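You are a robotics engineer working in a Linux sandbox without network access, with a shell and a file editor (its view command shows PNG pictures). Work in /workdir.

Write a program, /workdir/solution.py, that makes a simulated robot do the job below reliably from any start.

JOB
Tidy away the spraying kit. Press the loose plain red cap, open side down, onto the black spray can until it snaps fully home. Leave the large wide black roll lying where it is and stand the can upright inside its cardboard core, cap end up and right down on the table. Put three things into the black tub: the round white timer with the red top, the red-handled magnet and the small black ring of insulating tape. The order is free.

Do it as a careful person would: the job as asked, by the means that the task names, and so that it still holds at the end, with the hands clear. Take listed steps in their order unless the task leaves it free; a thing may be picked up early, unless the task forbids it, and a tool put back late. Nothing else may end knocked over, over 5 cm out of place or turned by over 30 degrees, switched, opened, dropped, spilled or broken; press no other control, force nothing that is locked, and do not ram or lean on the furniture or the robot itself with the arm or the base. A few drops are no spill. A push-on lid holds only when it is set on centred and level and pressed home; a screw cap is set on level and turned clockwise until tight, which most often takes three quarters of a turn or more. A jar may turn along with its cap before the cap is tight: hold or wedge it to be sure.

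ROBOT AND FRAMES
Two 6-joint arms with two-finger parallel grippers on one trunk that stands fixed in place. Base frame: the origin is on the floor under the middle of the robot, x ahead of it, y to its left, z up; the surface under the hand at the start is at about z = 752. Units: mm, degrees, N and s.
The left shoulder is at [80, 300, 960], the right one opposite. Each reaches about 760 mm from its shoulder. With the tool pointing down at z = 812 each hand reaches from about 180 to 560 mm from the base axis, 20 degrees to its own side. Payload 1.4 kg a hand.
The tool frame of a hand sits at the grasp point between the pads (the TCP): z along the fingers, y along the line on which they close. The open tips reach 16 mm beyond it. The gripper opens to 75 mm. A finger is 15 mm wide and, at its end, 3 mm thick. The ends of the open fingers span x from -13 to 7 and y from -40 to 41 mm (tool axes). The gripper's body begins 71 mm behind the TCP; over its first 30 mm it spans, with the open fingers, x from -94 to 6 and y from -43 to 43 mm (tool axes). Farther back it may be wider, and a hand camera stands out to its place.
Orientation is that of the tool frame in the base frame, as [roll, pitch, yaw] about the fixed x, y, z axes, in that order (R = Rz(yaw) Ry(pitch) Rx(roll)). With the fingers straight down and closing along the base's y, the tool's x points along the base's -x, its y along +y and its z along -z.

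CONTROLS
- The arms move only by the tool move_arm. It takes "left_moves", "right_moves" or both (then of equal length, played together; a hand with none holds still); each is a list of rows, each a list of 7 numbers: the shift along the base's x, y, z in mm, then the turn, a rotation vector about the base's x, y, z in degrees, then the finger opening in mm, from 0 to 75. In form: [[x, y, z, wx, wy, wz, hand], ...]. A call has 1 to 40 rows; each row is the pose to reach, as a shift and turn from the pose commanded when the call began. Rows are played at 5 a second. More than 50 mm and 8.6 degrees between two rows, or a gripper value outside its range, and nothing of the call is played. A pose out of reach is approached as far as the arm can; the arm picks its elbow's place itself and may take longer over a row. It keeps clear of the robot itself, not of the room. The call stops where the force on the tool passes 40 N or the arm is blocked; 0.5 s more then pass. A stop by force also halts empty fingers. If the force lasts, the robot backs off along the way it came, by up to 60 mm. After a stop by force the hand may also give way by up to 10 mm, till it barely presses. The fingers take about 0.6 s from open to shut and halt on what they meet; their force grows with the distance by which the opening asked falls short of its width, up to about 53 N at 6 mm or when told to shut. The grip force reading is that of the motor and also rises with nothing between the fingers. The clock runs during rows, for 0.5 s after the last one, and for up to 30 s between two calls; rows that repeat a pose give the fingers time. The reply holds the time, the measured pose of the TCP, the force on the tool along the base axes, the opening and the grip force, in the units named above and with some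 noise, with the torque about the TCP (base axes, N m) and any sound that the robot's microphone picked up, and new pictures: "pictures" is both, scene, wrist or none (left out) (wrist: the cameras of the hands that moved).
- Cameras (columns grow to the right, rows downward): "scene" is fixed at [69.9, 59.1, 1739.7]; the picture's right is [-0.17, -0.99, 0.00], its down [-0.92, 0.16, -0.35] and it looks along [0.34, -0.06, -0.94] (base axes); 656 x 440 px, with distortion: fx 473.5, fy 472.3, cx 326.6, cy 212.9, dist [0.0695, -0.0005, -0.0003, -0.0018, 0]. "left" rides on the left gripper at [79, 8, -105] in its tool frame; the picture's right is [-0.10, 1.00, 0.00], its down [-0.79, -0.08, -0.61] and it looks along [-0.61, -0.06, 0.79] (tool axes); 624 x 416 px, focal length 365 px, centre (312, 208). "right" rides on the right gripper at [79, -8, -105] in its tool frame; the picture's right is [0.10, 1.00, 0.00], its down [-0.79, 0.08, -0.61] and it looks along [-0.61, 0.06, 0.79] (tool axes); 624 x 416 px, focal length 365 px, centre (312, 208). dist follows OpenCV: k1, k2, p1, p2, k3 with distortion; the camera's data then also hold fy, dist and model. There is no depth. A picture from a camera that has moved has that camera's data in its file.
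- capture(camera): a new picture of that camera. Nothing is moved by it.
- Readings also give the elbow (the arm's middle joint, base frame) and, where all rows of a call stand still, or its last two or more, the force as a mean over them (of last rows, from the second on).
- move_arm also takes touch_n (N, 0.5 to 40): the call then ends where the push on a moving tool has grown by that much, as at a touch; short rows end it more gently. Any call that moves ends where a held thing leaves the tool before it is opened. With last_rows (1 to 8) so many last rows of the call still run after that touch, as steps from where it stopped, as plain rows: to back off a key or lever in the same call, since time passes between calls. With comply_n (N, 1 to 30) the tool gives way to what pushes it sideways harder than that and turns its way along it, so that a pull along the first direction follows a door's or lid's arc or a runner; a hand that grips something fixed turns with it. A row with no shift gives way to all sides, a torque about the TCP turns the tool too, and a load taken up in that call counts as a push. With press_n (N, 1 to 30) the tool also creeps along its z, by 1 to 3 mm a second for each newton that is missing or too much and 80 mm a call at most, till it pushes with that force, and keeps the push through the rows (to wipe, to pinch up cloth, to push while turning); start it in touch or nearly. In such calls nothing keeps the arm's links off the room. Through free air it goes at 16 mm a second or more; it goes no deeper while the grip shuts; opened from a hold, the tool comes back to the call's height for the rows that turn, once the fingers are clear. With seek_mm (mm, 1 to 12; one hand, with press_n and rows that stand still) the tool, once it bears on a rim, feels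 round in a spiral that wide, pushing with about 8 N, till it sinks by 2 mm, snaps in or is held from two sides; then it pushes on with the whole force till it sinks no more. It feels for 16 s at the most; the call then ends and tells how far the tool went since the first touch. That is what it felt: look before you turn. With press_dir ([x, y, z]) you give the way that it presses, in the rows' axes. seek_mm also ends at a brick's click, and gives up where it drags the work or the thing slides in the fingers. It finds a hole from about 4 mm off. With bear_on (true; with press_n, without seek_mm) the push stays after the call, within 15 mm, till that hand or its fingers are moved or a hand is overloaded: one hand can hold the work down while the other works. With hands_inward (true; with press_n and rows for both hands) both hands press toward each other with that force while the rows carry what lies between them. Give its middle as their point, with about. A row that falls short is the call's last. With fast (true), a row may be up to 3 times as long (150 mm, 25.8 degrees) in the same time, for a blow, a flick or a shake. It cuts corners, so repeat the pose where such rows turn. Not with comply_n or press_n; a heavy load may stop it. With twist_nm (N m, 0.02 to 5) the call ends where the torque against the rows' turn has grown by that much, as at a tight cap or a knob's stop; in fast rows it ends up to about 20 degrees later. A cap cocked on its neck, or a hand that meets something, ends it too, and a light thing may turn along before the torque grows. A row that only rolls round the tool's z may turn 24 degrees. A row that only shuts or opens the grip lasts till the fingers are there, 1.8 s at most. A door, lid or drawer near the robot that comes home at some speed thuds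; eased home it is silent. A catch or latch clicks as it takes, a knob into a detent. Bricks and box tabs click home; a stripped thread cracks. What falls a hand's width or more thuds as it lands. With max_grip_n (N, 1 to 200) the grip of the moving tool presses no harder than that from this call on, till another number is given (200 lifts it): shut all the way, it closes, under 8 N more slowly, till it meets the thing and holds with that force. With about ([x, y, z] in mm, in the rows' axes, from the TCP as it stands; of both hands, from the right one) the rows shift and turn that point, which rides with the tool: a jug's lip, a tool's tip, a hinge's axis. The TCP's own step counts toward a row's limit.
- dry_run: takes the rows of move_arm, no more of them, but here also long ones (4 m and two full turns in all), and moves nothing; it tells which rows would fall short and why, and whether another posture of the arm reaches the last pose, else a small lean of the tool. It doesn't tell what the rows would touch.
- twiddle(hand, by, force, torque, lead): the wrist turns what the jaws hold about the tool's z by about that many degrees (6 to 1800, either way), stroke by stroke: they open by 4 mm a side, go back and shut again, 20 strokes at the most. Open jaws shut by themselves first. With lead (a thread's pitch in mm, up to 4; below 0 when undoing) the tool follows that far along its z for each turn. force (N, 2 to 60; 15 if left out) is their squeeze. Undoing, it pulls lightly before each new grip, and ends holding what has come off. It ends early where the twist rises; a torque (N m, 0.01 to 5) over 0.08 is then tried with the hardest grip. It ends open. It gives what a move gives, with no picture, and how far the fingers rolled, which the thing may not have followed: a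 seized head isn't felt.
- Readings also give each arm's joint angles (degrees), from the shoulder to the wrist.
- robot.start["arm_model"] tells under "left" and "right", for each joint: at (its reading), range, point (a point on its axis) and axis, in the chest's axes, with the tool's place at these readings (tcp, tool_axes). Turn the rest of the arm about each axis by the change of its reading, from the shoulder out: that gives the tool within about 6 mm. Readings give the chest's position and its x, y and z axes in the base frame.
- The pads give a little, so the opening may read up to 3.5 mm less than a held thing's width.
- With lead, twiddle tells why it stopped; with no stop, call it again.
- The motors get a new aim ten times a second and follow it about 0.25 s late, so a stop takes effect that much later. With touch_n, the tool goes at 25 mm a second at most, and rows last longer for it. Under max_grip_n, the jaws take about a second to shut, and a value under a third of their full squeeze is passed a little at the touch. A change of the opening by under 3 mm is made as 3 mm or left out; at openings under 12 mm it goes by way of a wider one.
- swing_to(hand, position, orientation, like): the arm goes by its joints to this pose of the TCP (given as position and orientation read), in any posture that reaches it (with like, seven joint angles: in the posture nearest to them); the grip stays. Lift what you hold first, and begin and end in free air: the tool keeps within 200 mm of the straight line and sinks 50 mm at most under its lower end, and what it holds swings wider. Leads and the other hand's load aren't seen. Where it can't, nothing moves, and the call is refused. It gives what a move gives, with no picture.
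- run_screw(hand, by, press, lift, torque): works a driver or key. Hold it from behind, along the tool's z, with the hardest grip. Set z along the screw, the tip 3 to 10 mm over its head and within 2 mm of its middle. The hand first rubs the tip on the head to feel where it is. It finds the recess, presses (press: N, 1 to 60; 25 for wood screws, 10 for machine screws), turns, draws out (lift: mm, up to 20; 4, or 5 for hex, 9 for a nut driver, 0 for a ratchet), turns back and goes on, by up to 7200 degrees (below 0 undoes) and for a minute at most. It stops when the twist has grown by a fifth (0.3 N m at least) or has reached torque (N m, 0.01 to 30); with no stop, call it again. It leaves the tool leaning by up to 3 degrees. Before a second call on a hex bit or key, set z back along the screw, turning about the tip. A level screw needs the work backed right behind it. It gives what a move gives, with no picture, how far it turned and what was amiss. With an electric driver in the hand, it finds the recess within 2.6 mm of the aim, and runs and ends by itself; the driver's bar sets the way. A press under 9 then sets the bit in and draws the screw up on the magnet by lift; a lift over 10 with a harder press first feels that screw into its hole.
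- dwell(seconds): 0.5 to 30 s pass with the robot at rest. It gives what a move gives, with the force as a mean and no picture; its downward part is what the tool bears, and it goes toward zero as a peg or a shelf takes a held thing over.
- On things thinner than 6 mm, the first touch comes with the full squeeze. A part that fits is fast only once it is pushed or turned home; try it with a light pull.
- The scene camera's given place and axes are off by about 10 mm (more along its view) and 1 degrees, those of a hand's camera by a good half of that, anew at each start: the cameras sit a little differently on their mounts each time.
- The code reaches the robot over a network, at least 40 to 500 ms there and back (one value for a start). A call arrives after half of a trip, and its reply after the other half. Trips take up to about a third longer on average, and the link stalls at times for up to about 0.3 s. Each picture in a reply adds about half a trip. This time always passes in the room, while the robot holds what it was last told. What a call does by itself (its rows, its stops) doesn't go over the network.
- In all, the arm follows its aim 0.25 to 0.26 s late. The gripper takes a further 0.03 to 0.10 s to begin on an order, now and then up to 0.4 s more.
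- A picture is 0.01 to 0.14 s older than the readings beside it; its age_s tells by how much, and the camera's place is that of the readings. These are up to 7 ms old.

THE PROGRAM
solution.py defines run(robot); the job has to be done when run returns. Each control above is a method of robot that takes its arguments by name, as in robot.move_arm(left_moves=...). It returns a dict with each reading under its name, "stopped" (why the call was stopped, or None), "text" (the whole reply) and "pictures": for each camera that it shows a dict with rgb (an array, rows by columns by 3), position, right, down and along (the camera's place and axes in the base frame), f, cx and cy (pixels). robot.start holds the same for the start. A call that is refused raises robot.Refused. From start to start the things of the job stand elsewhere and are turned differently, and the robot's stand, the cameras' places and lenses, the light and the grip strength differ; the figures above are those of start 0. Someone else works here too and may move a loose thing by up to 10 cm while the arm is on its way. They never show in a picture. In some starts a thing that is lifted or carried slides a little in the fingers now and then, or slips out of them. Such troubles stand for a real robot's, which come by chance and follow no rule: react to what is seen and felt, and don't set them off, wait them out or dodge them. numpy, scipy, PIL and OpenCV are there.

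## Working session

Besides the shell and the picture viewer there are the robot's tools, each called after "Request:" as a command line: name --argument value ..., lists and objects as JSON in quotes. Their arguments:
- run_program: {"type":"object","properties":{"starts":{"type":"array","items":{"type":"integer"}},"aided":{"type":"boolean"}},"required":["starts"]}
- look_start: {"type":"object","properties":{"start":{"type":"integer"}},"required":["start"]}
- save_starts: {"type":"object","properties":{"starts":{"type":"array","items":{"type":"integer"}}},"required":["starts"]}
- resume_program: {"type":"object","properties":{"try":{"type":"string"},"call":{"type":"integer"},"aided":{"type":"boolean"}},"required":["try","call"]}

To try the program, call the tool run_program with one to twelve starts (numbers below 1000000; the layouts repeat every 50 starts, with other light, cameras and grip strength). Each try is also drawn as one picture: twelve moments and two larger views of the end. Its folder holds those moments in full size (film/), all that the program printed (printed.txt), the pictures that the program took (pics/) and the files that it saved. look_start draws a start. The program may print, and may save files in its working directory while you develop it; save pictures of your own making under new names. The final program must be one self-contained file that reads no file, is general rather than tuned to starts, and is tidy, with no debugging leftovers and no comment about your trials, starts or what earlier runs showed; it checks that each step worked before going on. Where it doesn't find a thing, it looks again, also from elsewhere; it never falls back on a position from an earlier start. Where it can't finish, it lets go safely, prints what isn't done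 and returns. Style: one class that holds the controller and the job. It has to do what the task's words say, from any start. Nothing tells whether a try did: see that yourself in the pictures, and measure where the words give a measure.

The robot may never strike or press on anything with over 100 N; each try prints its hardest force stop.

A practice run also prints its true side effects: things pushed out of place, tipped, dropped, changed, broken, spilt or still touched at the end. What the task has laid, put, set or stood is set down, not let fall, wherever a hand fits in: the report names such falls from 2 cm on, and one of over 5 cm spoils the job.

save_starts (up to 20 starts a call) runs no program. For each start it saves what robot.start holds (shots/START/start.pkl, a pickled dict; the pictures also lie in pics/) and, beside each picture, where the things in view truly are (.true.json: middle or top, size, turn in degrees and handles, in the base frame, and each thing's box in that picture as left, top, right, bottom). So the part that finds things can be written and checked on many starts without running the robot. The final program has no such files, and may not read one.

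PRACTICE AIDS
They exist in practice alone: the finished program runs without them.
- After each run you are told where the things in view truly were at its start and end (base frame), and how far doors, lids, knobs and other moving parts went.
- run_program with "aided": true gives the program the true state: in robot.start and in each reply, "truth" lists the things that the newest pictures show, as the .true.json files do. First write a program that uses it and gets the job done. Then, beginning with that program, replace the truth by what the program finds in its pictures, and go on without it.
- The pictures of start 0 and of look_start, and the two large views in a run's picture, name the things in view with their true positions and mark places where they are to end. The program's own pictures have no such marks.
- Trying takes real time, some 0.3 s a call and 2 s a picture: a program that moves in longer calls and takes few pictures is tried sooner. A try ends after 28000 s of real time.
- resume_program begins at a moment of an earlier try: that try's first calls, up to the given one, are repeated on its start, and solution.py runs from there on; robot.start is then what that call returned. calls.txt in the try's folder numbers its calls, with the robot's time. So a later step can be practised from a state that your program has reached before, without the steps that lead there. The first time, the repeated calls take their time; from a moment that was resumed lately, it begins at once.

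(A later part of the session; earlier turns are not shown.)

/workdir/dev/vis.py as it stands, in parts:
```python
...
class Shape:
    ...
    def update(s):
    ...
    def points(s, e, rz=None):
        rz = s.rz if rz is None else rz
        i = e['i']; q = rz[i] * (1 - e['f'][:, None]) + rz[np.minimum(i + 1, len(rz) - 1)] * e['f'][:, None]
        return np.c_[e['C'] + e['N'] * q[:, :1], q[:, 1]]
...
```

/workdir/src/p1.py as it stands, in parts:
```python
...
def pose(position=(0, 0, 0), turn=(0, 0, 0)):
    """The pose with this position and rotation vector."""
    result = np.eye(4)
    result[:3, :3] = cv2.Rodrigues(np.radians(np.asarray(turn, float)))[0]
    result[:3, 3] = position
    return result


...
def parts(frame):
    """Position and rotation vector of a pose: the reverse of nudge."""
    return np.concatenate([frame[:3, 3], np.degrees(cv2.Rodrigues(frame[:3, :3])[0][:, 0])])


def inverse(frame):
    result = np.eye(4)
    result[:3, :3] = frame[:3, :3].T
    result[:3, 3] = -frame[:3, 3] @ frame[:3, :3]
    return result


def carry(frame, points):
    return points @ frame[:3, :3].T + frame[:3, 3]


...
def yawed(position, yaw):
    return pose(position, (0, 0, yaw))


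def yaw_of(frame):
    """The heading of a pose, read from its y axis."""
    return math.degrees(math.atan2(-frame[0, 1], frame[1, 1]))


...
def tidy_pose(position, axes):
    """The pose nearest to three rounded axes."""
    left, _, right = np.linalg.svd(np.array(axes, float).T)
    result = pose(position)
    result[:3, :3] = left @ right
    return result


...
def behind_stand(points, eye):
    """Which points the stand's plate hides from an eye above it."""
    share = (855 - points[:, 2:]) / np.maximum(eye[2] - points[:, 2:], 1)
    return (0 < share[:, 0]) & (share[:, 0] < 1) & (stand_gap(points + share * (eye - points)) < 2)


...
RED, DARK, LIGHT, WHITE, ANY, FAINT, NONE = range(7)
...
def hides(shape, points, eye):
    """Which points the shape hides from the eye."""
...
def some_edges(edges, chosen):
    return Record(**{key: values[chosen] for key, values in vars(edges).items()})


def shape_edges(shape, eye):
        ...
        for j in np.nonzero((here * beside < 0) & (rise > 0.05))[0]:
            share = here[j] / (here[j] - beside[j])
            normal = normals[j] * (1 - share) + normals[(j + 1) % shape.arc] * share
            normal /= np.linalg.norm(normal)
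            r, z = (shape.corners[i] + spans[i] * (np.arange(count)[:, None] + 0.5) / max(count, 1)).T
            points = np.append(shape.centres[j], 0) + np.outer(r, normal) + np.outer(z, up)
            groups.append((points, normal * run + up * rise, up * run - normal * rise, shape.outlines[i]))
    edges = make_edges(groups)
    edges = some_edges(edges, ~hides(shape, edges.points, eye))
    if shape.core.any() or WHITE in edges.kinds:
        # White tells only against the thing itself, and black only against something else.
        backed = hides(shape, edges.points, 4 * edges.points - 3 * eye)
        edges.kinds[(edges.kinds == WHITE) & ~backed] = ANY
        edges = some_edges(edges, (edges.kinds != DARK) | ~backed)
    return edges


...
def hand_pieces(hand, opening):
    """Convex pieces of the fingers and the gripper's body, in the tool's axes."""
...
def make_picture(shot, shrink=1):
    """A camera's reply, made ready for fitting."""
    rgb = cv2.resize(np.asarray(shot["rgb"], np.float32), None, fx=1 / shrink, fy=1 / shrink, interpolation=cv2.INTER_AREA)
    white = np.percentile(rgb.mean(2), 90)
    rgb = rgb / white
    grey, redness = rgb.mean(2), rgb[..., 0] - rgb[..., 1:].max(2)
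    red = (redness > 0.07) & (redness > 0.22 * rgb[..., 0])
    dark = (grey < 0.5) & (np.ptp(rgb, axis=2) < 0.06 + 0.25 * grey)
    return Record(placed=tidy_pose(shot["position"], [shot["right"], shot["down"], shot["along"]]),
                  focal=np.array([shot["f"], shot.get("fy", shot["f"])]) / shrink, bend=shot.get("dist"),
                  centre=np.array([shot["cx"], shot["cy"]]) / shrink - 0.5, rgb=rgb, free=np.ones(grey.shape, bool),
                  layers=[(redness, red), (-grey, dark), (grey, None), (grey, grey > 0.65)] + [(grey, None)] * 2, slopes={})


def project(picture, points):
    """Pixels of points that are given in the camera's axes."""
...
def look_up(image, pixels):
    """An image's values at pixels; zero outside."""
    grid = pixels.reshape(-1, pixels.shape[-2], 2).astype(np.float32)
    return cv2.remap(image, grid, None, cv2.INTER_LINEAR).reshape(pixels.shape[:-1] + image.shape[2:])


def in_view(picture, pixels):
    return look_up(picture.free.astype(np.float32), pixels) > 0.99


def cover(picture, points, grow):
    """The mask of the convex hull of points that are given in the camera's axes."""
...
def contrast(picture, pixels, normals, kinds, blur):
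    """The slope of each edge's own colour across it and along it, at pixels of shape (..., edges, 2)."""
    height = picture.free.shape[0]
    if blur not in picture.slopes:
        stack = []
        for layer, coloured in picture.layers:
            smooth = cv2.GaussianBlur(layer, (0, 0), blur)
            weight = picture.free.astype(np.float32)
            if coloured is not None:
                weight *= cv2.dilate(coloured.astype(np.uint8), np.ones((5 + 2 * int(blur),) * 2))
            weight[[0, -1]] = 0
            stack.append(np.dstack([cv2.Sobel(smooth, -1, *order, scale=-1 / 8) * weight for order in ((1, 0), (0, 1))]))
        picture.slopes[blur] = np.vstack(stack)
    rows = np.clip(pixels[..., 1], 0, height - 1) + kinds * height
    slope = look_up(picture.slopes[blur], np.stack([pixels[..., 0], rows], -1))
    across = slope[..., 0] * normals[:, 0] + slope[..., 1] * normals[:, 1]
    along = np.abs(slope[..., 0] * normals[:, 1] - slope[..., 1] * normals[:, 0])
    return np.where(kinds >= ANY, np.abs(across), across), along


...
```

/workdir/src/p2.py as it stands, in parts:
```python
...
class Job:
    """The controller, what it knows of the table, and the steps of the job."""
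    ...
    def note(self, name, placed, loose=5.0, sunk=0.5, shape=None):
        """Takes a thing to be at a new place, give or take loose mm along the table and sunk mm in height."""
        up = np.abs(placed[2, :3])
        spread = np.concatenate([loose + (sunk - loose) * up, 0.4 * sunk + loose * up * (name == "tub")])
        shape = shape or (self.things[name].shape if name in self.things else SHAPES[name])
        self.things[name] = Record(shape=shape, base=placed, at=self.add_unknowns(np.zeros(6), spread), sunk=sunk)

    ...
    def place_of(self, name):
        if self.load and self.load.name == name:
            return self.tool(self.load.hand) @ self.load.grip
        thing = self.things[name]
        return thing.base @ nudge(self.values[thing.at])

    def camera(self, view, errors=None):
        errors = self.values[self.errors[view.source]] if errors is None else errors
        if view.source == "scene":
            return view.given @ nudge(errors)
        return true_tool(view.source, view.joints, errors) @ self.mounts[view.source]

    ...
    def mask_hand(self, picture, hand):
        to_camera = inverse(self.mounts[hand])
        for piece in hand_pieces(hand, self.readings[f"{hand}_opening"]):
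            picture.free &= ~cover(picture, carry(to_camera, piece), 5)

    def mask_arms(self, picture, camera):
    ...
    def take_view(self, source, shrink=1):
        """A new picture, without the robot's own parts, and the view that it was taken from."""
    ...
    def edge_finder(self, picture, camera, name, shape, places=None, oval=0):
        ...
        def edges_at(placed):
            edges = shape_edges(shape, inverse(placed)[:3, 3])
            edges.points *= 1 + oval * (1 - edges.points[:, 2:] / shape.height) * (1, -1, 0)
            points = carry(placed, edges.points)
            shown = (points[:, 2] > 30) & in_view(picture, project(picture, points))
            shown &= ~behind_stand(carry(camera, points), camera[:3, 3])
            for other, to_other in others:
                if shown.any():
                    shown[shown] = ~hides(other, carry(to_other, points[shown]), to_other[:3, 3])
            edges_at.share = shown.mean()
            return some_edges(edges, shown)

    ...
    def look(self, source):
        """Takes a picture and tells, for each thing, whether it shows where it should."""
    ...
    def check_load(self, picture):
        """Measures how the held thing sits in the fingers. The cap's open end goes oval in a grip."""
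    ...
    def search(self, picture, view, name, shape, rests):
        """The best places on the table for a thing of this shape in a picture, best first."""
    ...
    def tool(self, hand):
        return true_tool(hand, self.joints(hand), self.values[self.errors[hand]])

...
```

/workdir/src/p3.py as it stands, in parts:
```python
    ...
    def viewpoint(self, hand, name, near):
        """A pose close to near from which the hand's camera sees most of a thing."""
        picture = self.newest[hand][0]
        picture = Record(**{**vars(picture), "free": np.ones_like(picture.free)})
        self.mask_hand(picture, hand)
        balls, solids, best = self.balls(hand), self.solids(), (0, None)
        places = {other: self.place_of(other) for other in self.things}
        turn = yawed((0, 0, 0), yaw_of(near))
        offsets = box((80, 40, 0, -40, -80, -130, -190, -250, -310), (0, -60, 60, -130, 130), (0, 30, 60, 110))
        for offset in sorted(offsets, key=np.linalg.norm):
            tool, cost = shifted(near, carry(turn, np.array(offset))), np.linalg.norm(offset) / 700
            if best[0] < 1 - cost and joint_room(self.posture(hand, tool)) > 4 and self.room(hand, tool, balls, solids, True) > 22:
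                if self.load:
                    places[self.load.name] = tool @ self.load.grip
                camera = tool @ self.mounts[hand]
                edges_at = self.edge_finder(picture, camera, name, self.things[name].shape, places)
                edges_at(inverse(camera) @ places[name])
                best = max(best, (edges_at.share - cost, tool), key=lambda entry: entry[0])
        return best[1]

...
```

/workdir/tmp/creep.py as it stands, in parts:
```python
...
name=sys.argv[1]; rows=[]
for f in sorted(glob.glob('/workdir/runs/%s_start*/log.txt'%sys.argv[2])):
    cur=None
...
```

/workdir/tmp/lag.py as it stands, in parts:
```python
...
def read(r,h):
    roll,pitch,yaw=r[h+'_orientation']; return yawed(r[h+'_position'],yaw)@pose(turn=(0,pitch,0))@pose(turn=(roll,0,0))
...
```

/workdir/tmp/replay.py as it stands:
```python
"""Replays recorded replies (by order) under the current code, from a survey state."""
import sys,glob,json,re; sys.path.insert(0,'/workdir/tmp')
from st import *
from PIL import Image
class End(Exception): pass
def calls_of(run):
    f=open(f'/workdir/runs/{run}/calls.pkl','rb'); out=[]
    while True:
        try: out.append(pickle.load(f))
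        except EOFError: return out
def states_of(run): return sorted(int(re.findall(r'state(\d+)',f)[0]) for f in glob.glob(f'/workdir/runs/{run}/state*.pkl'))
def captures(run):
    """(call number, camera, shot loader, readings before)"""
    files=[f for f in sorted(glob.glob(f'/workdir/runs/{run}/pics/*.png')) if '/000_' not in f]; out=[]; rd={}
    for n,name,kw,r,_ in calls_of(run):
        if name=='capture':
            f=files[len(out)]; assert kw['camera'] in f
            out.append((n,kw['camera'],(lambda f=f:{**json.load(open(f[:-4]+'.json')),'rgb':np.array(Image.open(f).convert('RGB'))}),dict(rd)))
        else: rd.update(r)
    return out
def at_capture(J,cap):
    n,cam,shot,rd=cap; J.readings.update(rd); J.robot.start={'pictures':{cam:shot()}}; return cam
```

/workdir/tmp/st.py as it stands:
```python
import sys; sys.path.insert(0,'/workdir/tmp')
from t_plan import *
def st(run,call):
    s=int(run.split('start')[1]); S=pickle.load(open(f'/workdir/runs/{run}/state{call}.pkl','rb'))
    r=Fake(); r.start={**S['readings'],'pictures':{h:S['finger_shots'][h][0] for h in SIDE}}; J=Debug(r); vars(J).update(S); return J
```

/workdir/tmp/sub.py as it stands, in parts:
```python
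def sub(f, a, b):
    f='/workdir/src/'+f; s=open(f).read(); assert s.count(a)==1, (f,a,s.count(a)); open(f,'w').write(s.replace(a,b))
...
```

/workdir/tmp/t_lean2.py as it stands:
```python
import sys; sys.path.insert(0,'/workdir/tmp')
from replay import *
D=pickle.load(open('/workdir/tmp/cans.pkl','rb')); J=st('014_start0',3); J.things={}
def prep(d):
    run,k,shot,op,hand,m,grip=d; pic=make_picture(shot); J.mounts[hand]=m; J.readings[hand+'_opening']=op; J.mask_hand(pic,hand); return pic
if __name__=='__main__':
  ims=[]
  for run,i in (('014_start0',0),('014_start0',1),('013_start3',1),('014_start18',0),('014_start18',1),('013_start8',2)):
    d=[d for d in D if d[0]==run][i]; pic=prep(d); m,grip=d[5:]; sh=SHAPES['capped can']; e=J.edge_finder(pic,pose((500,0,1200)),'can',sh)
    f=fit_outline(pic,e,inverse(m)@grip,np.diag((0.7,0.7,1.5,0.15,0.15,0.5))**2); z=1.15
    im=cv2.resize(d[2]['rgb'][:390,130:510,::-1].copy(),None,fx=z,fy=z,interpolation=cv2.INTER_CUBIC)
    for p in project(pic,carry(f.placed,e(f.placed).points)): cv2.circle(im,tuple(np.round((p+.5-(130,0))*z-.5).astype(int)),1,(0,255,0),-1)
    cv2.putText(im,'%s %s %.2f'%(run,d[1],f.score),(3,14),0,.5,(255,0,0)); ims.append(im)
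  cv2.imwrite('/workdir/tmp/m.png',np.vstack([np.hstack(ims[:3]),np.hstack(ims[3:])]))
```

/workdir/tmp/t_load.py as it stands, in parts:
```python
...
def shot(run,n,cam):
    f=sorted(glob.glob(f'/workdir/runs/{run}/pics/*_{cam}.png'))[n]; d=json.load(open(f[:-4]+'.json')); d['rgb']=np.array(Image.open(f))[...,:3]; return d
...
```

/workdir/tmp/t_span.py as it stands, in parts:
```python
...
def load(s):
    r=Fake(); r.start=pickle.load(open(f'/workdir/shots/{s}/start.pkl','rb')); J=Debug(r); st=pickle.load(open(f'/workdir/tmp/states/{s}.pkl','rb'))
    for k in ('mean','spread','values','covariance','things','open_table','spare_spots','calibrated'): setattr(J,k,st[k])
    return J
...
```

View /workdir/tmp/m.png

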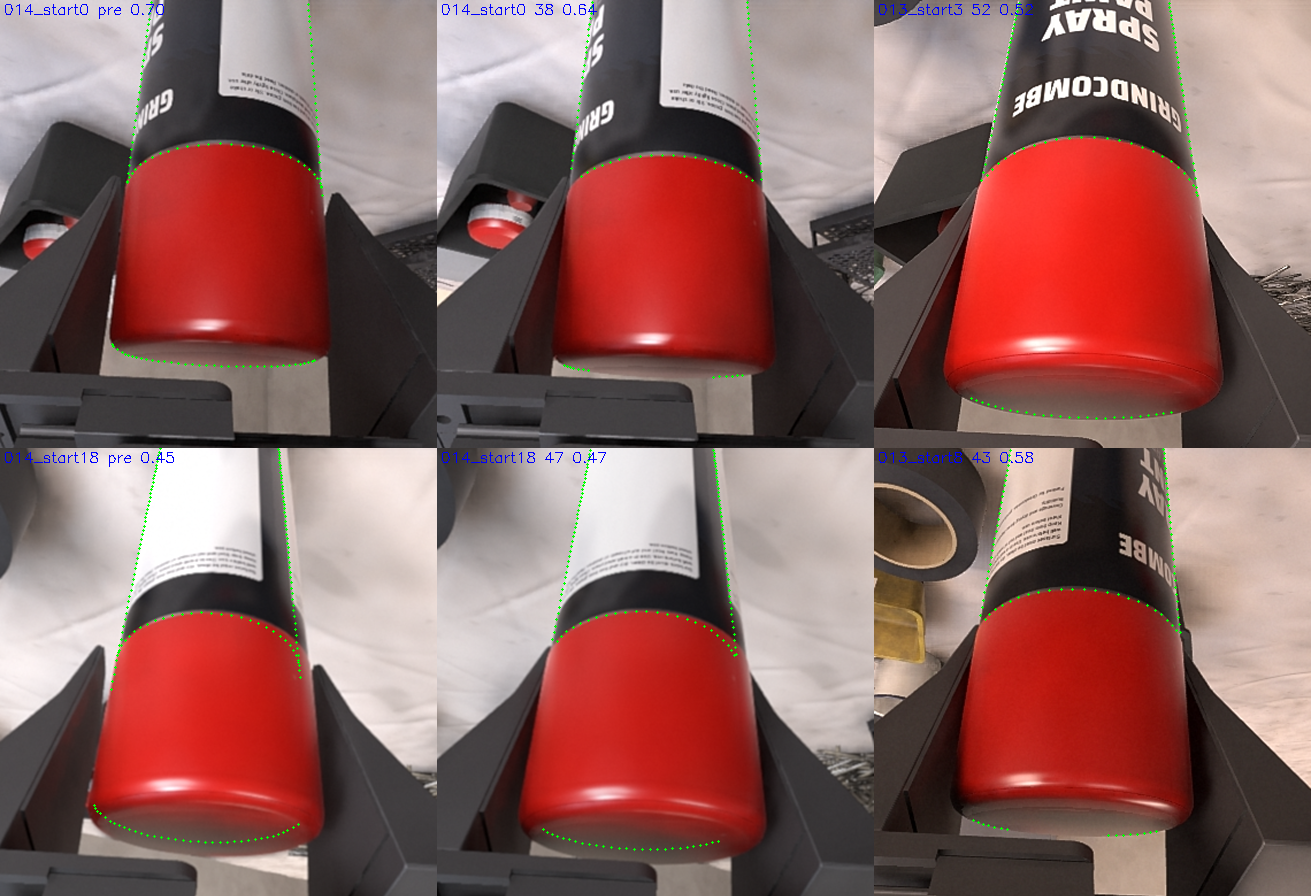

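```bash
cd /workdir && cp -r src src_014 && cat > tmp/e17.py <<'EOF'
import sys; sys.path.insert(0,'/workdir/tmp')
from sub import *
sub('p1.py','''    edges = some_edges(edges, ~hides(shape, edges.points, eye))
''','''    # Seen at a glancing angle, a red top mirrors the room and its far edge is lost.
    mirrored = (edges.kinds == RED) & (edges.points[:, 2] > shape.height - 5) & (edges.points[:, :2] @ eye[:2] < 0)
    mirrored &= eye[2] - shape.height < 0.35 * math.hypot(*eye[:2])
    edges = some_edges(edges, ~mirrored & ~hides(shape, edges.points, eye))
''')
sub('p1.py','''    return Record(placed=tidy_pose(shot["position"], [shot["right"], shot["down"], shot["along"]]),
                  focal=np.array([shot["f"], shot.get("fy", shot["f"])]) / shrink, bend=shot.get("dist"),
                  centre=np.array([shot["cx"], shot["cy"]]) / shrink - 0.5, rgb=rgb, free=np.ones(grey.shape, bool),
''','''    return Record(placed=tidy_pose(shot["position"], [shot["right"], shot["down"], shot["along"]]),
                  focal=np.array([shot["f"], shot.get("fy", shot["f"])]) / shrink, bend=shot.get("dist"),
                  centre=np.array([shot["cx"], shot["cy"]]) / shrink - 0.5, rgb=rgb,
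                  free=np.ones(grey.shape, bool), jaws=Record(mask=np.zeros(grey.shape, bool), mount=pose(), opening=0),
''')
sub('p1.py','''def in_view(picture, pixels):
    return look_up(picture.free.astype(np.float32), pixels) > 0.99
''','''def in_view(picture, pixels, also=False):
    return look_up((picture.free | also).astype(np.float32), pixels) > 0.99


def edges_in_view(picture, points, kinds):
    """Which edge points, given in the camera's axes, show. Between the fingers, red ones show against them."""
    pixels, jaws = project(picture, points), picture.jaws
    between = (kinds == RED) & (np.abs(carry(jaws.mount, points)[:, 1]) < jaws.opening / 2 + 2)
    return (points[:, 2] > 30) & np.where(between, in_view(picture, pixels, jaws.mask), in_view(picture, pixels))
''')
sub('p1.py','''        for layer, coloured in picture.layers:
            smooth = cv2.GaussianBlur(layer, (0, 0), blur)
            weight = picture.free.astype(np.float32)
''','''        for kind, (layer, coloured) in enumerate(picture.layers):
            smooth = cv2.GaussianBlur(layer, (0, 0), blur)
            weight = (picture.free | picture.jaws.mask & (kind == RED)).astype(np.float32)
''')
sub('p2.py','''        to_camera = inverse(self.mounts[hand])
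        for piece in hand_pieces(hand, self.readings[f"{hand}_opening"]):
            picture.free &= ~cover(picture, carry(to_camera, piece), 5)
''','''        mount, opening = self.mounts[hand], self.readings[f"{hand}_opening"]
        pieces = hand_pieces(hand, opening)
        masks = np.array([cover(picture, carry(inverse(mount), piece), 5) for piece in pieces])
        body = masks[[piece[:, 2].max() < -60 for piece in pieces]].any(0)
        picture.free, picture.jaws = ~masks.any(0), Record(mask=~body, mount=mount, opening=opening)
''')
sub('p2.py','''            shown = (points[:, 2] > 30) & in_view(picture, project(picture, points))
            shown &= ~behind_stand(carry(camera, points), camera[:3, 3])
''','''            shown = edges_in_view(picture, points, edges.kinds) & ~behind_stand(carry(camera, points), camera[:3, 3])
''')
sub('p3.py','''        picture = self.newest[hand][0]
        picture = Record(**{**vars(picture), "free": np.ones_like(picture.free)})
''','''        picture = Record(**vars(self.newest[hand][0]))
''')
EOF
python tmp/e17.py && ./build.sh src/dbg.py && export OPENBLAS_NUM_THREADS=1 && sed -n 1,12p tmp/t_plan.py && cat tmp/t_lean.py && python tmp/t_lean2.py
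```

```text
import sys,pickle,time,os; sys.path.insert(0,'/workdir'); sys.path.insert(0,'/workdir/tmp'); os.chdir('/workdir/tmp')
from solution import *
from t_scene import true_things, truth
class Fake:
    def capture(s,camera): return {'pictures':{camera:s.start['pictures'][camera]}}
def load(s):
    r=Fake(); r.start=pickle.load(open(f'/workdir/shots/{s}/start.pkl','rb')); J=Debug(r); J.look('scene'); J.find_missing(*J.newest['scene']); T=true_things(s); notes=[]
    for n in J.missing():
        notes.append('no '+n)
        if n in T: J.note(n,yawed([*T[n],TABLE],truth(s)['plastic tub']['yaw']))
    for n in T:
        if math.dist(T[n],J.place_of(n)[:2,3])>45: notes.append('WRONG '+n)
import sys; sys.path.insert(0,'/workdir/tmp')
from replay import *
D=[]
for run in sorted(glob.glob('/workdir/runs/01[34]_start*')):
    run=os.path.basename(run); L=open(f'/workdir/runs/{run}/log.txt').read().split('\n'); C=captures(run); S=states_of(run)
    looks=[(int(l.split()[2]),l) for l in L if ' LOOK ' in l and re.search(r'(left|right) can \S+ d\[',l)]
    if not looks: continue
    k0=looks[0][0]; J=st(run,max(s for s in S if s<C[k0-3][0])); J.trace=lambda *a:None; J.finger_shots={h:[0]*4 for h in SIDE}; out=[]
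    for k in range(1,k0):
        if C[k-1][0]>max(s for s in S if s<C[k0-3][0]):
            cam=at_capture(J,C[k-1])
            if k>=k0-2: J.note('can',J.place_of('can'),loose=3)
            Job.look(J,cam)
    hand=cam; D.append((run,'pre',C[k0-2][2](),75,hand,J.mounts[hand],inverse(J.tool(hand))@yawed(J.place_of('can')[:3,3],yaw_of(J.tool(hand)))))
    tool=J.tool(hand); rd=[c for c in calls_of(run) if C[k0-2][0]<c[0]<C[k0-1][0] and 'max_grip_n' in c[2]][0]; J.readings.update(rd[3]); tool=J.tool(hand)
    grip=inverse(tool)@yawed(J.place_of('can')[:3,3],yaw_of(tool)); y=grip[1,3]; grip[1,3]=0; del J.things['can']; sh=SHAPES['capped can']
    off=inverse(grip)[:3,3]; to_grip=adjoint(inverse(grip))
    for k,l in looks[:4]: D.append((run,k,C[k-1][2](),65,hand,J.mounts[hand],grip))
pickle.dump(D,open('/workdir/tmp/cans.pkl','wb'))
```

View /workdir/tmp/m.png

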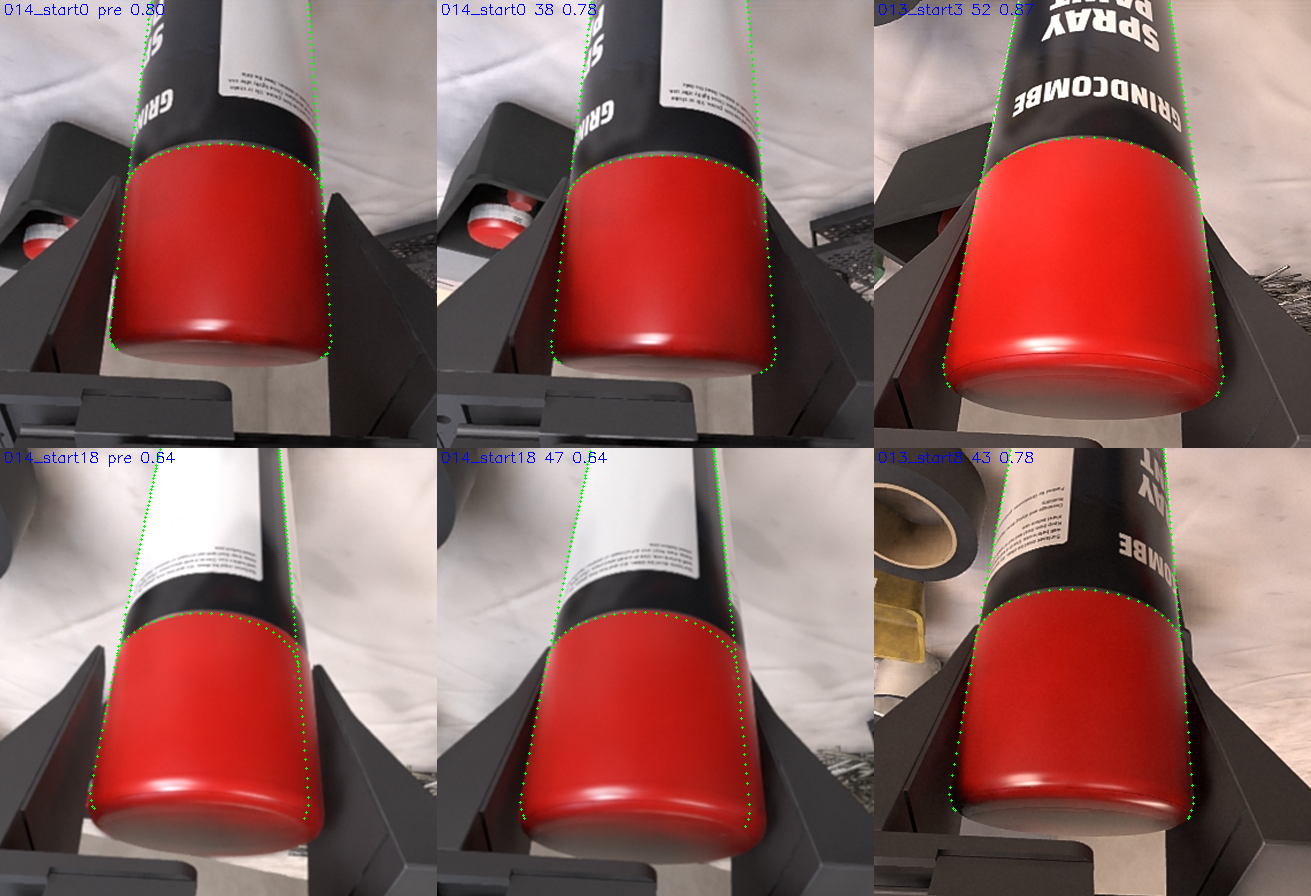

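```bash
cd /workdir && export OPENBLAS_NUM_THREADS=1 && cat > tmp/t_close.py <<'EOF'
"""Replays hover + close look + first in-hand looks for a thing; prints the shifts."""
import sys; sys.path.insert(0,'/workdir/tmp')
from replay import *
name=sys.argv[1]; ims=[]
for run in sorted(glob.glob('/workdir/runs/%s'%sys.argv[2])):
    run=os.path.basename(run); L=open(f'/workdir/runs/{run}/log.txt').read().split('\n'); C=captures(run); S=states_of(run)
    looks=[(int(l.split()[2]),l) for l in L if ' LOOK ' in l and re.search(r'(left|right) %s \S+ d\['%name,l)]
    if not looks: continue
    k0=looks[0][0]; s0=max(s for s in S if s<C[k0-3][0]); J=st(run,s0); sc={}
    def tr(kind,*a):
        if kind in('track','load') and a[1]==name: sc['v']=a[3].score if a[3] else 0; sc['a']=a
    J.trace=tr
    J.finger_shots={h:(v if len(v)<4 else [0]*4) for h,v in J.finger_shots.items()}
    if name not in J.things: continue
    for k in range(1,k0):
        if C[k-1][0]>s0:
            cam=at_capture(J,C[k-1]); before=J.place_of(name)
            if k>=k0-2: J.note(name,J.place_of(name),loose=3)
            Job.look(J,cam)
    hand=cam; T=yawed((0,0,0),yaw_of(J.tool(hand))); out=['close %s %.2f'%((J.place_of(name)-before)[:3,3]@T[:3,:3],sc['v'])]; old=[l for l in L if ' LOOK %d '%(k0-1) in l][0]
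    def draw():
        _,_,_,fit,pic,e,exp=sc['a']; z=0.8; im=cv2.resize(np.clip(215*pic.rgb[:400,120:520,::-1]**.8,0,255).astype(np.uint8),None,fx=z,fy=z,interpolation=cv2.INTER_AREA)
        if fit:
            for p in project(pic,carry(fit.placed,e(fit.placed).points)): cv2.circle(im,tuple(np.round((p+.5-(120,0))*z-.5).astype(int)),1,(0,255,0),-1)
        cv2.putText(im,'%s %.2f'%(run,sc['v']),(3,14),0,.5,(255,0,0)); return im
    im=draw()
    rd=[c for c in calls_of(run) if C[k0-2][0]<c[0]<C[k0-1][0] and 'max_grip_n' in c[2]][0]; J.readings.update(rd[3]); tool=J.tool(hand)
    grip=inverse(tool)@yawed(J.place_of(name)[:3,3],yaw_of(tool)); grip[1,3]=0
    J.load=Record(hand=hand,name=name,grip=grip,width=65)
    for k,l in looks[:3]:
        at_capture(J,C[k-1]); g=J.load.grip; pic,_=J.take_view(hand); ok=J.check_load(pic); out.append('%s %.2f (%s)'%(parts(inverse(g)@J.load.grip)[:5],sc['v'],re.search(name+r' \S+/(\S+) d\[',l)[1]))
        if k==k0: ims.append(np.hstack([im,draw()]))
    print(run,*out,flush=True)
pickle.dump(ims,open('/workdir/tmp/ims_%s.pkl'%name,'wb'))
EOF
(python tmp/t_close.py can '01[34]_start*' > tmp/a.txt 2>&1 & python tmp/t_close.py cap '01[34]_start*' > tmp/b.txt 2>&1; wait); cat tmp/a.txt; echo; cat tmp/b.txt
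```

```text
013_start1 close [-1.6  0.8 -0.1] 0.54 [ 0.5 -0.  -0.4 -0.1  0.2] 0.42 (0.46) [ 0.  -0.1  0.  -0.1  0.1] 0.50 (0.55)
013_start10 close [-0.4 -0.1  0.1] 0.50 [ 0.6 -0.1  0.5 -0.1  0. ] 0.41 (0.44) [ 0.6 -0.   0.1 -0.  -0.1] 0.55 (0.55)
013_start12 close [-0.3  1.9 -0.4] 0.50 [ 0.1 -0.5 -0.6 -0.2  0.1] 0.44 (0.58) [-0.3 -0.  -0.  -0.   0.1] 0.38 (0.57) [ 0.3 -0.2 -0.1 -0.1  0.2] 0.55 (0.66)
013_start13 close [-1.3 -0.7 -0.2] 0.73 [ 0.3  0.1  1.2 -0.1  0.1] 0.57 (0.57) [-0.  0.  0.  0.  0.] 0.55 (0.60) [ 0.3 -0.2 -0.2 -0.1  0. ] 0.58 (0.58)
013_start14 close [-1.4 -1.1  0.2] 0.84 [-0.5  0.5  0.2  0.1 -0.1] 0.82 (0.78) [ 0.3 -0.2 -0.1 -0.1 -0.1] 0.80 (0.69) [-0.6  0.2  0.5  0.1  0.1] 0.77 (0.61)
013_start3 close [ 1.8 -1.4 -0.1] 0.87 [-0.9 -0.1  0.   0.2 -0.5] 0.87 (0.51) [ 0.1  0.2  0.1  0.  -0.1] 0.83 (0.49) [ 0.1 -0.   0.1 -0.  -0.1] 0.84 (0.49)
013_start4 close [ 0.8  2.2 -0. ] 0.67 [-0.1  0.7 -0.8 -0.1 -0.1] 0.60 (0.64) [ 0.5 -0.2 -0.  -0.1 -0. ] 0.57 (0.58) [-0.1  0.1 -0.   0.   0. ] 0.60 (0.62)
013_start5 close [ 1.6 -1.4  0.2] 0.85 [-0.   0.   0.3  0.1 -0. ] 0.82 (0.73) [-0.2 -0.   0.4  0.  -0.1] 0.77 (0.46) [ 0.4 -0.3 -0.2 -0.1 -0.1] 0.79 (0.47)
013_start6 close [-3.5  2.2  0.2] 0.60 [0.2 0.1 0.5 0.1 0.2] 0.49 (0.68) [-0.1 -0.1  0.   0.   0.1] 0.39 (0.59) [ 0.3  0.2 -0.1 -0.1  0.1] 0.48 (0.61)
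013_start7 close [-0.   0.2 -0.5] 0.69 [ 0.   0.4 -0.4 -0.   0.2] 0.63 (0.70) [ 0.  -0.2 -0.1 -0.1  0.1] 0.59 (0.64) [-0.1 -0.1 -0.1 -0.   0.1] 0.66 (0.72)
013_start8 close [ 0.1 -1.2  0.3] 0.85 [-0.9 -0.2  0.2 -0.1 -0.2] 0.85 (0.69) [-0.1  0.   0.2 -0.  -0.1] 0.78 (0.59) [ 0.3 -0.2 -0.2 -0.1 -0. ] 0.79 (0.61)
013_start9 close [ 0.9 -1.5 -0.4] 0.35 [ 0.1 -0.5  1.   0.1  0.1] 0.32 (0.38) [-0.1 -0.  -0.1  0.   0.1] 0.39 (0.44)
014_start0 close [-0.4 -1.7  0.1] 0.80 [-0.  -0.5  0.8 -0.2 -0. ] 0.78 (0.64) [-0.1 -0.   0.1 -0.  -0. ] 0.64 (0.57) [ 0.2 -0.3 -0.1 -0.1 -0. ] 0.69 (0.59)
Traceback (most recent call last):
  File "/workdir/tmp/t_close.py", line 31, in <module>
    at_capture(J,C[k-1]); g=J.load.grip; pic,_=J.take_view(hand); ok=J.check_load(pic); out.append('%s %.2f (%s)'%(parts(inverse(g)@J.load.grip)[:5],sc['v'],re.search(name+r' \S+/(\S+) d\[',l)[1]))
                                               ~~~~~~~~~~~^^^^^^
  File "/workdir/solution.py", line 787, in take_view
    shot = self.robot.capture(camera=source)["pictures"][source]
           ~~~~~~~~~~~~~~~~~~^^^^^^^^^^^^^^^
  File "/workdir/tmp/t_plan.py", line 5, in capture
    def capture(s,camera): return {'pictures':{camera:s.start['pictures'][camera]}}
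                                                      ~~~~~~~~~~~~~~~~~~~^^^^^^^^
KeyError: 'left'

013_start1 close [-0.  -1.1  0.2] 0.84 [ 1.5  0.1 -1.1  0.1  0.8] 0.86 (0.86) [-0.1 -0.  -0.1 -0.1  0.5] 0.82 (0.78) [-0.3  0.1 -0.   0.2  0.4] 0.85 (0.82)
013_start10 close [ 0.7 -1.2  0.2] 0.72 [ 2.3 -0.1 -0.8  0.   0.7] 0.64 (0.77) [-0.1 -0.3  0.1 -0.4  0.3] 0.63 (0.72) [ 0.1 -0.  -0.  -0.  -0. ] 0.65 (0.72)
Traceback (most recent call last):
  File "/workdir/tmp/t_close.py", line 31, in <module>
    at_capture(J,C[k-1]); g=J.load.grip; pic,_=J.take_view(hand); ok=J.check_load(pic); out.append('%s %.2f (%s)'%(parts(inverse(g)@J.load.grip)[:5],sc['v'],re.search(name+r' \S+/(\S+) d\[',l)[1]))
                                               ~~~~~~~~~~~^^^^^^
  File "/workdir/solution.py", line 787, in take_view
    shot = self.robot.capture(camera=source)["pictures"][source]
           ~~~~~~~~~~~~~~~~~~^^^^^^^^^^^^^^^
  File "/workdir/tmp/t_plan.py", line 5, in capture
    def capture(s,camera): return {'pictures':{camera:s.start['pictures'][camera]}}
                                                      ~~~~~~~~~~~~~~~~~~~^^^^^^^^
KeyError: 'left'
```

```bash
cd /workdir && export OPENBLAS_NUM_THREADS=1 && sed -i 's/    for k,l in looks\[:3\]:/    for k,l in [x for x in looks[:3] if C[x[0]-1][1]==hand]:/' tmp/t_close.py && (python tmp/t_close.py can '01[34]_start*' > tmp/a.txt 2>&1 & python tmp/t_close.py cap '01[34]_start*' > tmp/b.txt 2>&1; wait); tail -n +14 tmp/a.txt; echo; cat tmp/b.txt | cut -c1-150; python - <<'EOF'
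import pickle,cv2,numpy as np
I=pickle.load(open('/workdir/tmp/ims_can.pkl','rb')); R=[l.split()[0] for l in open('/workdir/tmp/a.txt')]
s=[I[R.index(r)] for r in ('013_start9','013_start1','013_start10','013_start12','013_start6','014_start18')]
cv2.imwrite('/workdir/tmp/m.png',np.vstack([np.hstack(s[i:i+2]) for i in (0,2,4)]))
EOF
```

```text
014_start11 close [0. 0. 0.] 0.00 [0. 0. 0. 0. 0.] 0.00 (0.67)
014_start15 close [ 3.  -1.9 -0.1] 0.71 [-1.5 -0.8 -0.2  0.1 -0.3] 0.62 (0.69) [-0.4  0.2  0.4 -0.1 -0.2] 0.70 (0.71) [ 0.4 -0.6 -0.2 -0.1 -0. ] 0.70 (0.76)
014_start16 close [ 1.4 -0.5  0.1] 0.87 [-0.6  0.3  0.3 -0.  -0.5] 0.87 (0.71) [ 0.3  0.1  0.   0.  -0.1] 0.83 (0.48) [-0.2  0.3  0.1  0.1  0. ] 0.80 (0.46)
014_start17 close [-0.4 -1.5 -0.1] 0.68 [ 0.3 -0.8 -0.2 -0.2  0.1] 0.60 (0.72) [ 0.   0.1 -0.1  0.   0.2] 0.55 (0.68) [-0.5 -0.3 -0.1 -0.1  0.1] 0.61 (0.69)
014_start18 close [-0.6  0.4  0.4] 0.83 [ 0.1 -0.6  0.6  0.2 -0.1] 0.82 (0.47) [-0.2  0.1  0.4  0.  -0.1] 0.76 (0.43) [ 0.3 -0.2 -0.2 -0.1 -0.1] 0.79 (0.44)
014_start19 close [ 0.9  0.  -0.2] 0.51 [ 0.4 -0.5 -0.1 -0.1  0.2] 0.46 (0.59) [-0.1 -0.1 -0.1 -0.1  0.1] 0.48 (0.57) [-0.2 -0.  -0.  -0.   0.1] 0.51 (0.58)
014_start2 close [ 0.8  2.1 -0.1] 0.59 [-0.4  0.4 -0.1  0.2  0.1] 0.52 (0.61) [ 0.3 -0.2 -0.2 -0.1  0.2] 0.64 (0.72) [-0.7 -0.5 -0.  -0.2  0.1] 0.63 (0.72)
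014_start20 close [0. 0. 0.] 0.00 [0. 0. 0. 0. 0.] 0.04 (0.55) [0. 0. 0. 0. 0.] 0.01 (0.61)
014_start21 close [ 0.3  1.8 -0. ] 0.49 [ 0.4 -0.6  0.   0.1  0.1] 0.39 (0.48) [-0.1  0.  -0.   0.   0. ] 0.39 (0.48) [ 0.2  0.1  0.1  0.  -0. ] 0.50 (0.59)
014_start22 close [ 1.6  1.3 -0.2] 0.49 [ 0.9  0.4  0.1 -0.1  0. ] 0.42 (0.45) [ 0.2  0.   0.1  0.  -0. ] 0.43 (0.47) [-0.5  0.1 -0.1  0.1  0.1] 0.49 (0.54)
014_start5 close [-0.6 -0.7  0.3] 0.85 [-0.6  0.5  0.  -0.1 -0.1] 0.83 (0.75) [-1.8 -0.5 -4.8 -0.2  0. ] 0.80 (0.60) [ 1.1 -0.6 -0.4 -0.2 -0.2] 0.81 (0.54)

013_start1 close [-0.  -1.1  0.2] 0.84 [ 1.5  0.1 -1.1  0.1  0.8] 0.86 (0.86) [-0.1 -0.  -0.1 -0.1  0.5] 0.82 (0.78) [-0.3  0.1 -0.   0.2  0.4] 0.85 (
013_start10 close [ 0.7 -1.2  0.2] 0.72 [ 2.3 -0.1 -0.8  0.   0.7] 0.64 (0.77) [-0.1 -0.3  0.1 -0.4  0.3] 0.63 (0.72) [ 0.1 -0.  -0.  -0.  -0. ] 0.65 
013_start12 close [ 0.1 -0.8  0.2] 0.79 [ 1.5 -0.3 -0.8 -1.3 -0.4] 0.68 (0.77) [ 0.3  0.1 -0.3  0.  -0.3] 0.64 (0.72)
013_start13 close [ 0.7 -0.3  0.1] 0.78 [ 2.  -0.  -1.1  0.9 -0.4] 0.70 (0.75) [ 0.4 -0.2 -0.2 -0.2 -0.4] 0.74 (0.81) [-0.7  0.2  0.2  0.4  0.5] 0.75 
013_start14 close [-0.2 -1.6  0.2] 0.80 [0.7 0.1 0.1 0.3 0.3] 0.77 (0.82) [ 0.1 -0.2 -0.1 -0.2 -0.3] 0.81 (0.84) [ 0.   0.  -0.   0.1 -0.2] 0.82 (0.85
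013_start3 close [-0.2 -1.  -0. ] 0.87 [ 2.4 -0.  -2.6 -0.4  2.6] 0.88 (0.88) [ 0.  -0.1 -0.2 -0.2  0.6] 0.85 (0.83) [-0.2 -0.1 -0.  -0.1  0.3] 0.87 (
013_start4 close [-0.4 -1.   0.1] 0.86 [ 2.3  0.4 -1.8 -0.2  1.4] 0.87 (0.87) [ 0.1 -0.2 -0.  -0.2  0.1] 0.81 (0.82) [-0.4  0.1  0.1  0.2  0.2] 0.85 (
013_start5 close [-0.   0.1  0.1] 0.85 [ 1.6  0.2 -1.   0.9 -0.3] 0.78 (0.85) [-0.1  0.   0.3  0.3 -0.2] 0.78 (0.88) [ 0.1  0.1  0.   0.4 -0.9] 0.77 (
013_start6 close [ 0.  -0.5  0.2] 0.84 [ 2.5  0.1 -1.4 -0.1  1. ] 0.85 (0.84) [ 0.3 -0.1 -0.3 -0.1  0.3] 0.83 (0.82) [-3.8 -0.2  0.2 -0.4  1.4] 0.76 (
013_start7 close [ 0.3 -0.5  0.2] 0.84 [ 1.8 -0.  -2.7 -0.   1.3] 0.87 (0.87) [ 0.1 -0.1 -0.2 -0.2  0.3] 0.85 (0.83) [-0.3  0.1  0.   0.2  0.3] 0.86 (
013_start8 close [ 0.1 -0.7 -0.1] 0.78 [ 1.7 -0.3 -1.7 -0.8  0.2] 0.68 (0.78) [ 0.1 -0.  -0.   0.1  0.3] 0.64 (0.75) [-2.1  0.4  0.2  0.2  0.4] 0.67 (
013_start9 close [-0.2 -0.2 -0.1] 0.72 [ 1.7 -0.4 -1.4 -0.9  0.2] 0.60 (0.63) [-0.  -0.2 -0.1  0.   0.5] 0.72 (0.76) [ 0.2  0.2  0.1 -0.1 -1. ] 0.71 (
014_start0 close [ 0.1 -0.5  0.1] 0.80 [ 1.1  0.3 -1.   0.4  0.4] 0.77 (0.80) [ 0.3 -0.  -0.1  0.2 -0.3] 0.83 (0.86) [-0.2 -0.   0.4  0.5 -0.9] 0.79 (
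014_start11 close [ 0.1 -0.6  0.1] 0.73 [ 2.  -0.5 -0.7 -0.6  0.4] 0.67 (0.71) [ 1.6 -0.   0.5 -0.   0.4] 0.68 (0.76) [ 0.2  0.3 -0.5  0.8  0.9] 0.61 
014_start15 close [ 0.3 -1.   0.1] 0.85 [ 1.  -0.2 -1.1 -0.2  0.5] 0.82 (0.84) [ 0.5 -0.1 -0.2 -0.5 -0.6] 0.75 (0.78) [-0.3 -0.   0.7 -0.7 -1.1] 0.70 
014_start16 close [ 0.  -0.8  0.1] 0.76 [ 2.9  0.2 -0.7  0.4 -0.9] 0.68 (0.76) [ 0.2 -0.  -0.1  0.2  0.1] 0.70 (0.79) [-0.5  0.1  0.2  0.4  0.2] 0.64 
014_start17 close [ 0.5 -0.4  0. ] 0.76 [ 1.5 -0.1 -0.9 -1.5 -0.2] 0.63 (0.73) [-0.1  0.   0.1  0.2  0.4] 0.63 (0.76) [ 0.2 -0.  -0.2 -0.2 -0.5] 0.66 
014_start18 close [-0.5 -0.6 -0. ] 0.81 [ 2.2  0.2 -0.9  0.2 -0.5] 0.82 (0.83) [-0.2 -0.2  0.6  0.8 -1. ] 0.79 (0.84) [ 0.4  0.2 -0.6 -0.1  0. ] 0.82 
014_start19 close [ 0.1 -0.5  0.1] 0.70 [ 1.9 -0.4 -0.3 -1.1  0.4] 0.63 (0.74) [-0.3 -0.1  0.3 -0.2  0.1] 0.60 (0.72)
014_start2 close [ 0.1 -1.   0.2] 0.83 [ 2.1  0.1 -0.9  0.3 -0.4] 0.76 (0.83) [ 0.3 -0.   0.2  1.2 -1. ] 0.64 (0.69) [-0.1  0.   0.1  0.3 -0.9] 0.67 (
014_start20 close [-0.1 -1.2  0.2] 0.82 [ 2.5  0.4 -0.1  0.8 -0.8] 0.76 (0.84) [ 0.5 -0.1 -0.1  0.2 -0.8] 0.73 (0.82) [-0.1 -0.  -0.1 -0.  -0. ] 0.73 
014_start21 close [ 0.3 -0.3  0.3] 0.77 [ 2.6 -0.2 -0.7 -0.9 -0.4] 0.68 (0.76) [-0.3  0.   0.2 -0.1  0.6] 0.66 (0.77) [ 0.9 -0.4 -0.5 -0.6 -1.2] 0.64 
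014_start22 close [ 0.2 -1.4  0.2] 0.84 [ 3.   0.1 -2.3 -0.   2. ] 0.87 (0.85) [-0.2 -0.  -0.1 -0.1  0.8] 0.83 (0.82) [-0.5  0.1 -0.2  0.1  0.7] 0.85 
014_start5 close [0.  0.6 0.1] 0.85 [ 1.7  0.2 -1.   0.8  0.2] 0.79 (0.85) [-0.2 -0.   0.6  0.4 -0.4] 0.78 (0.88) [ 0.2  0.1 -0.   0.5 -1. ] 0.76 (0.8
```

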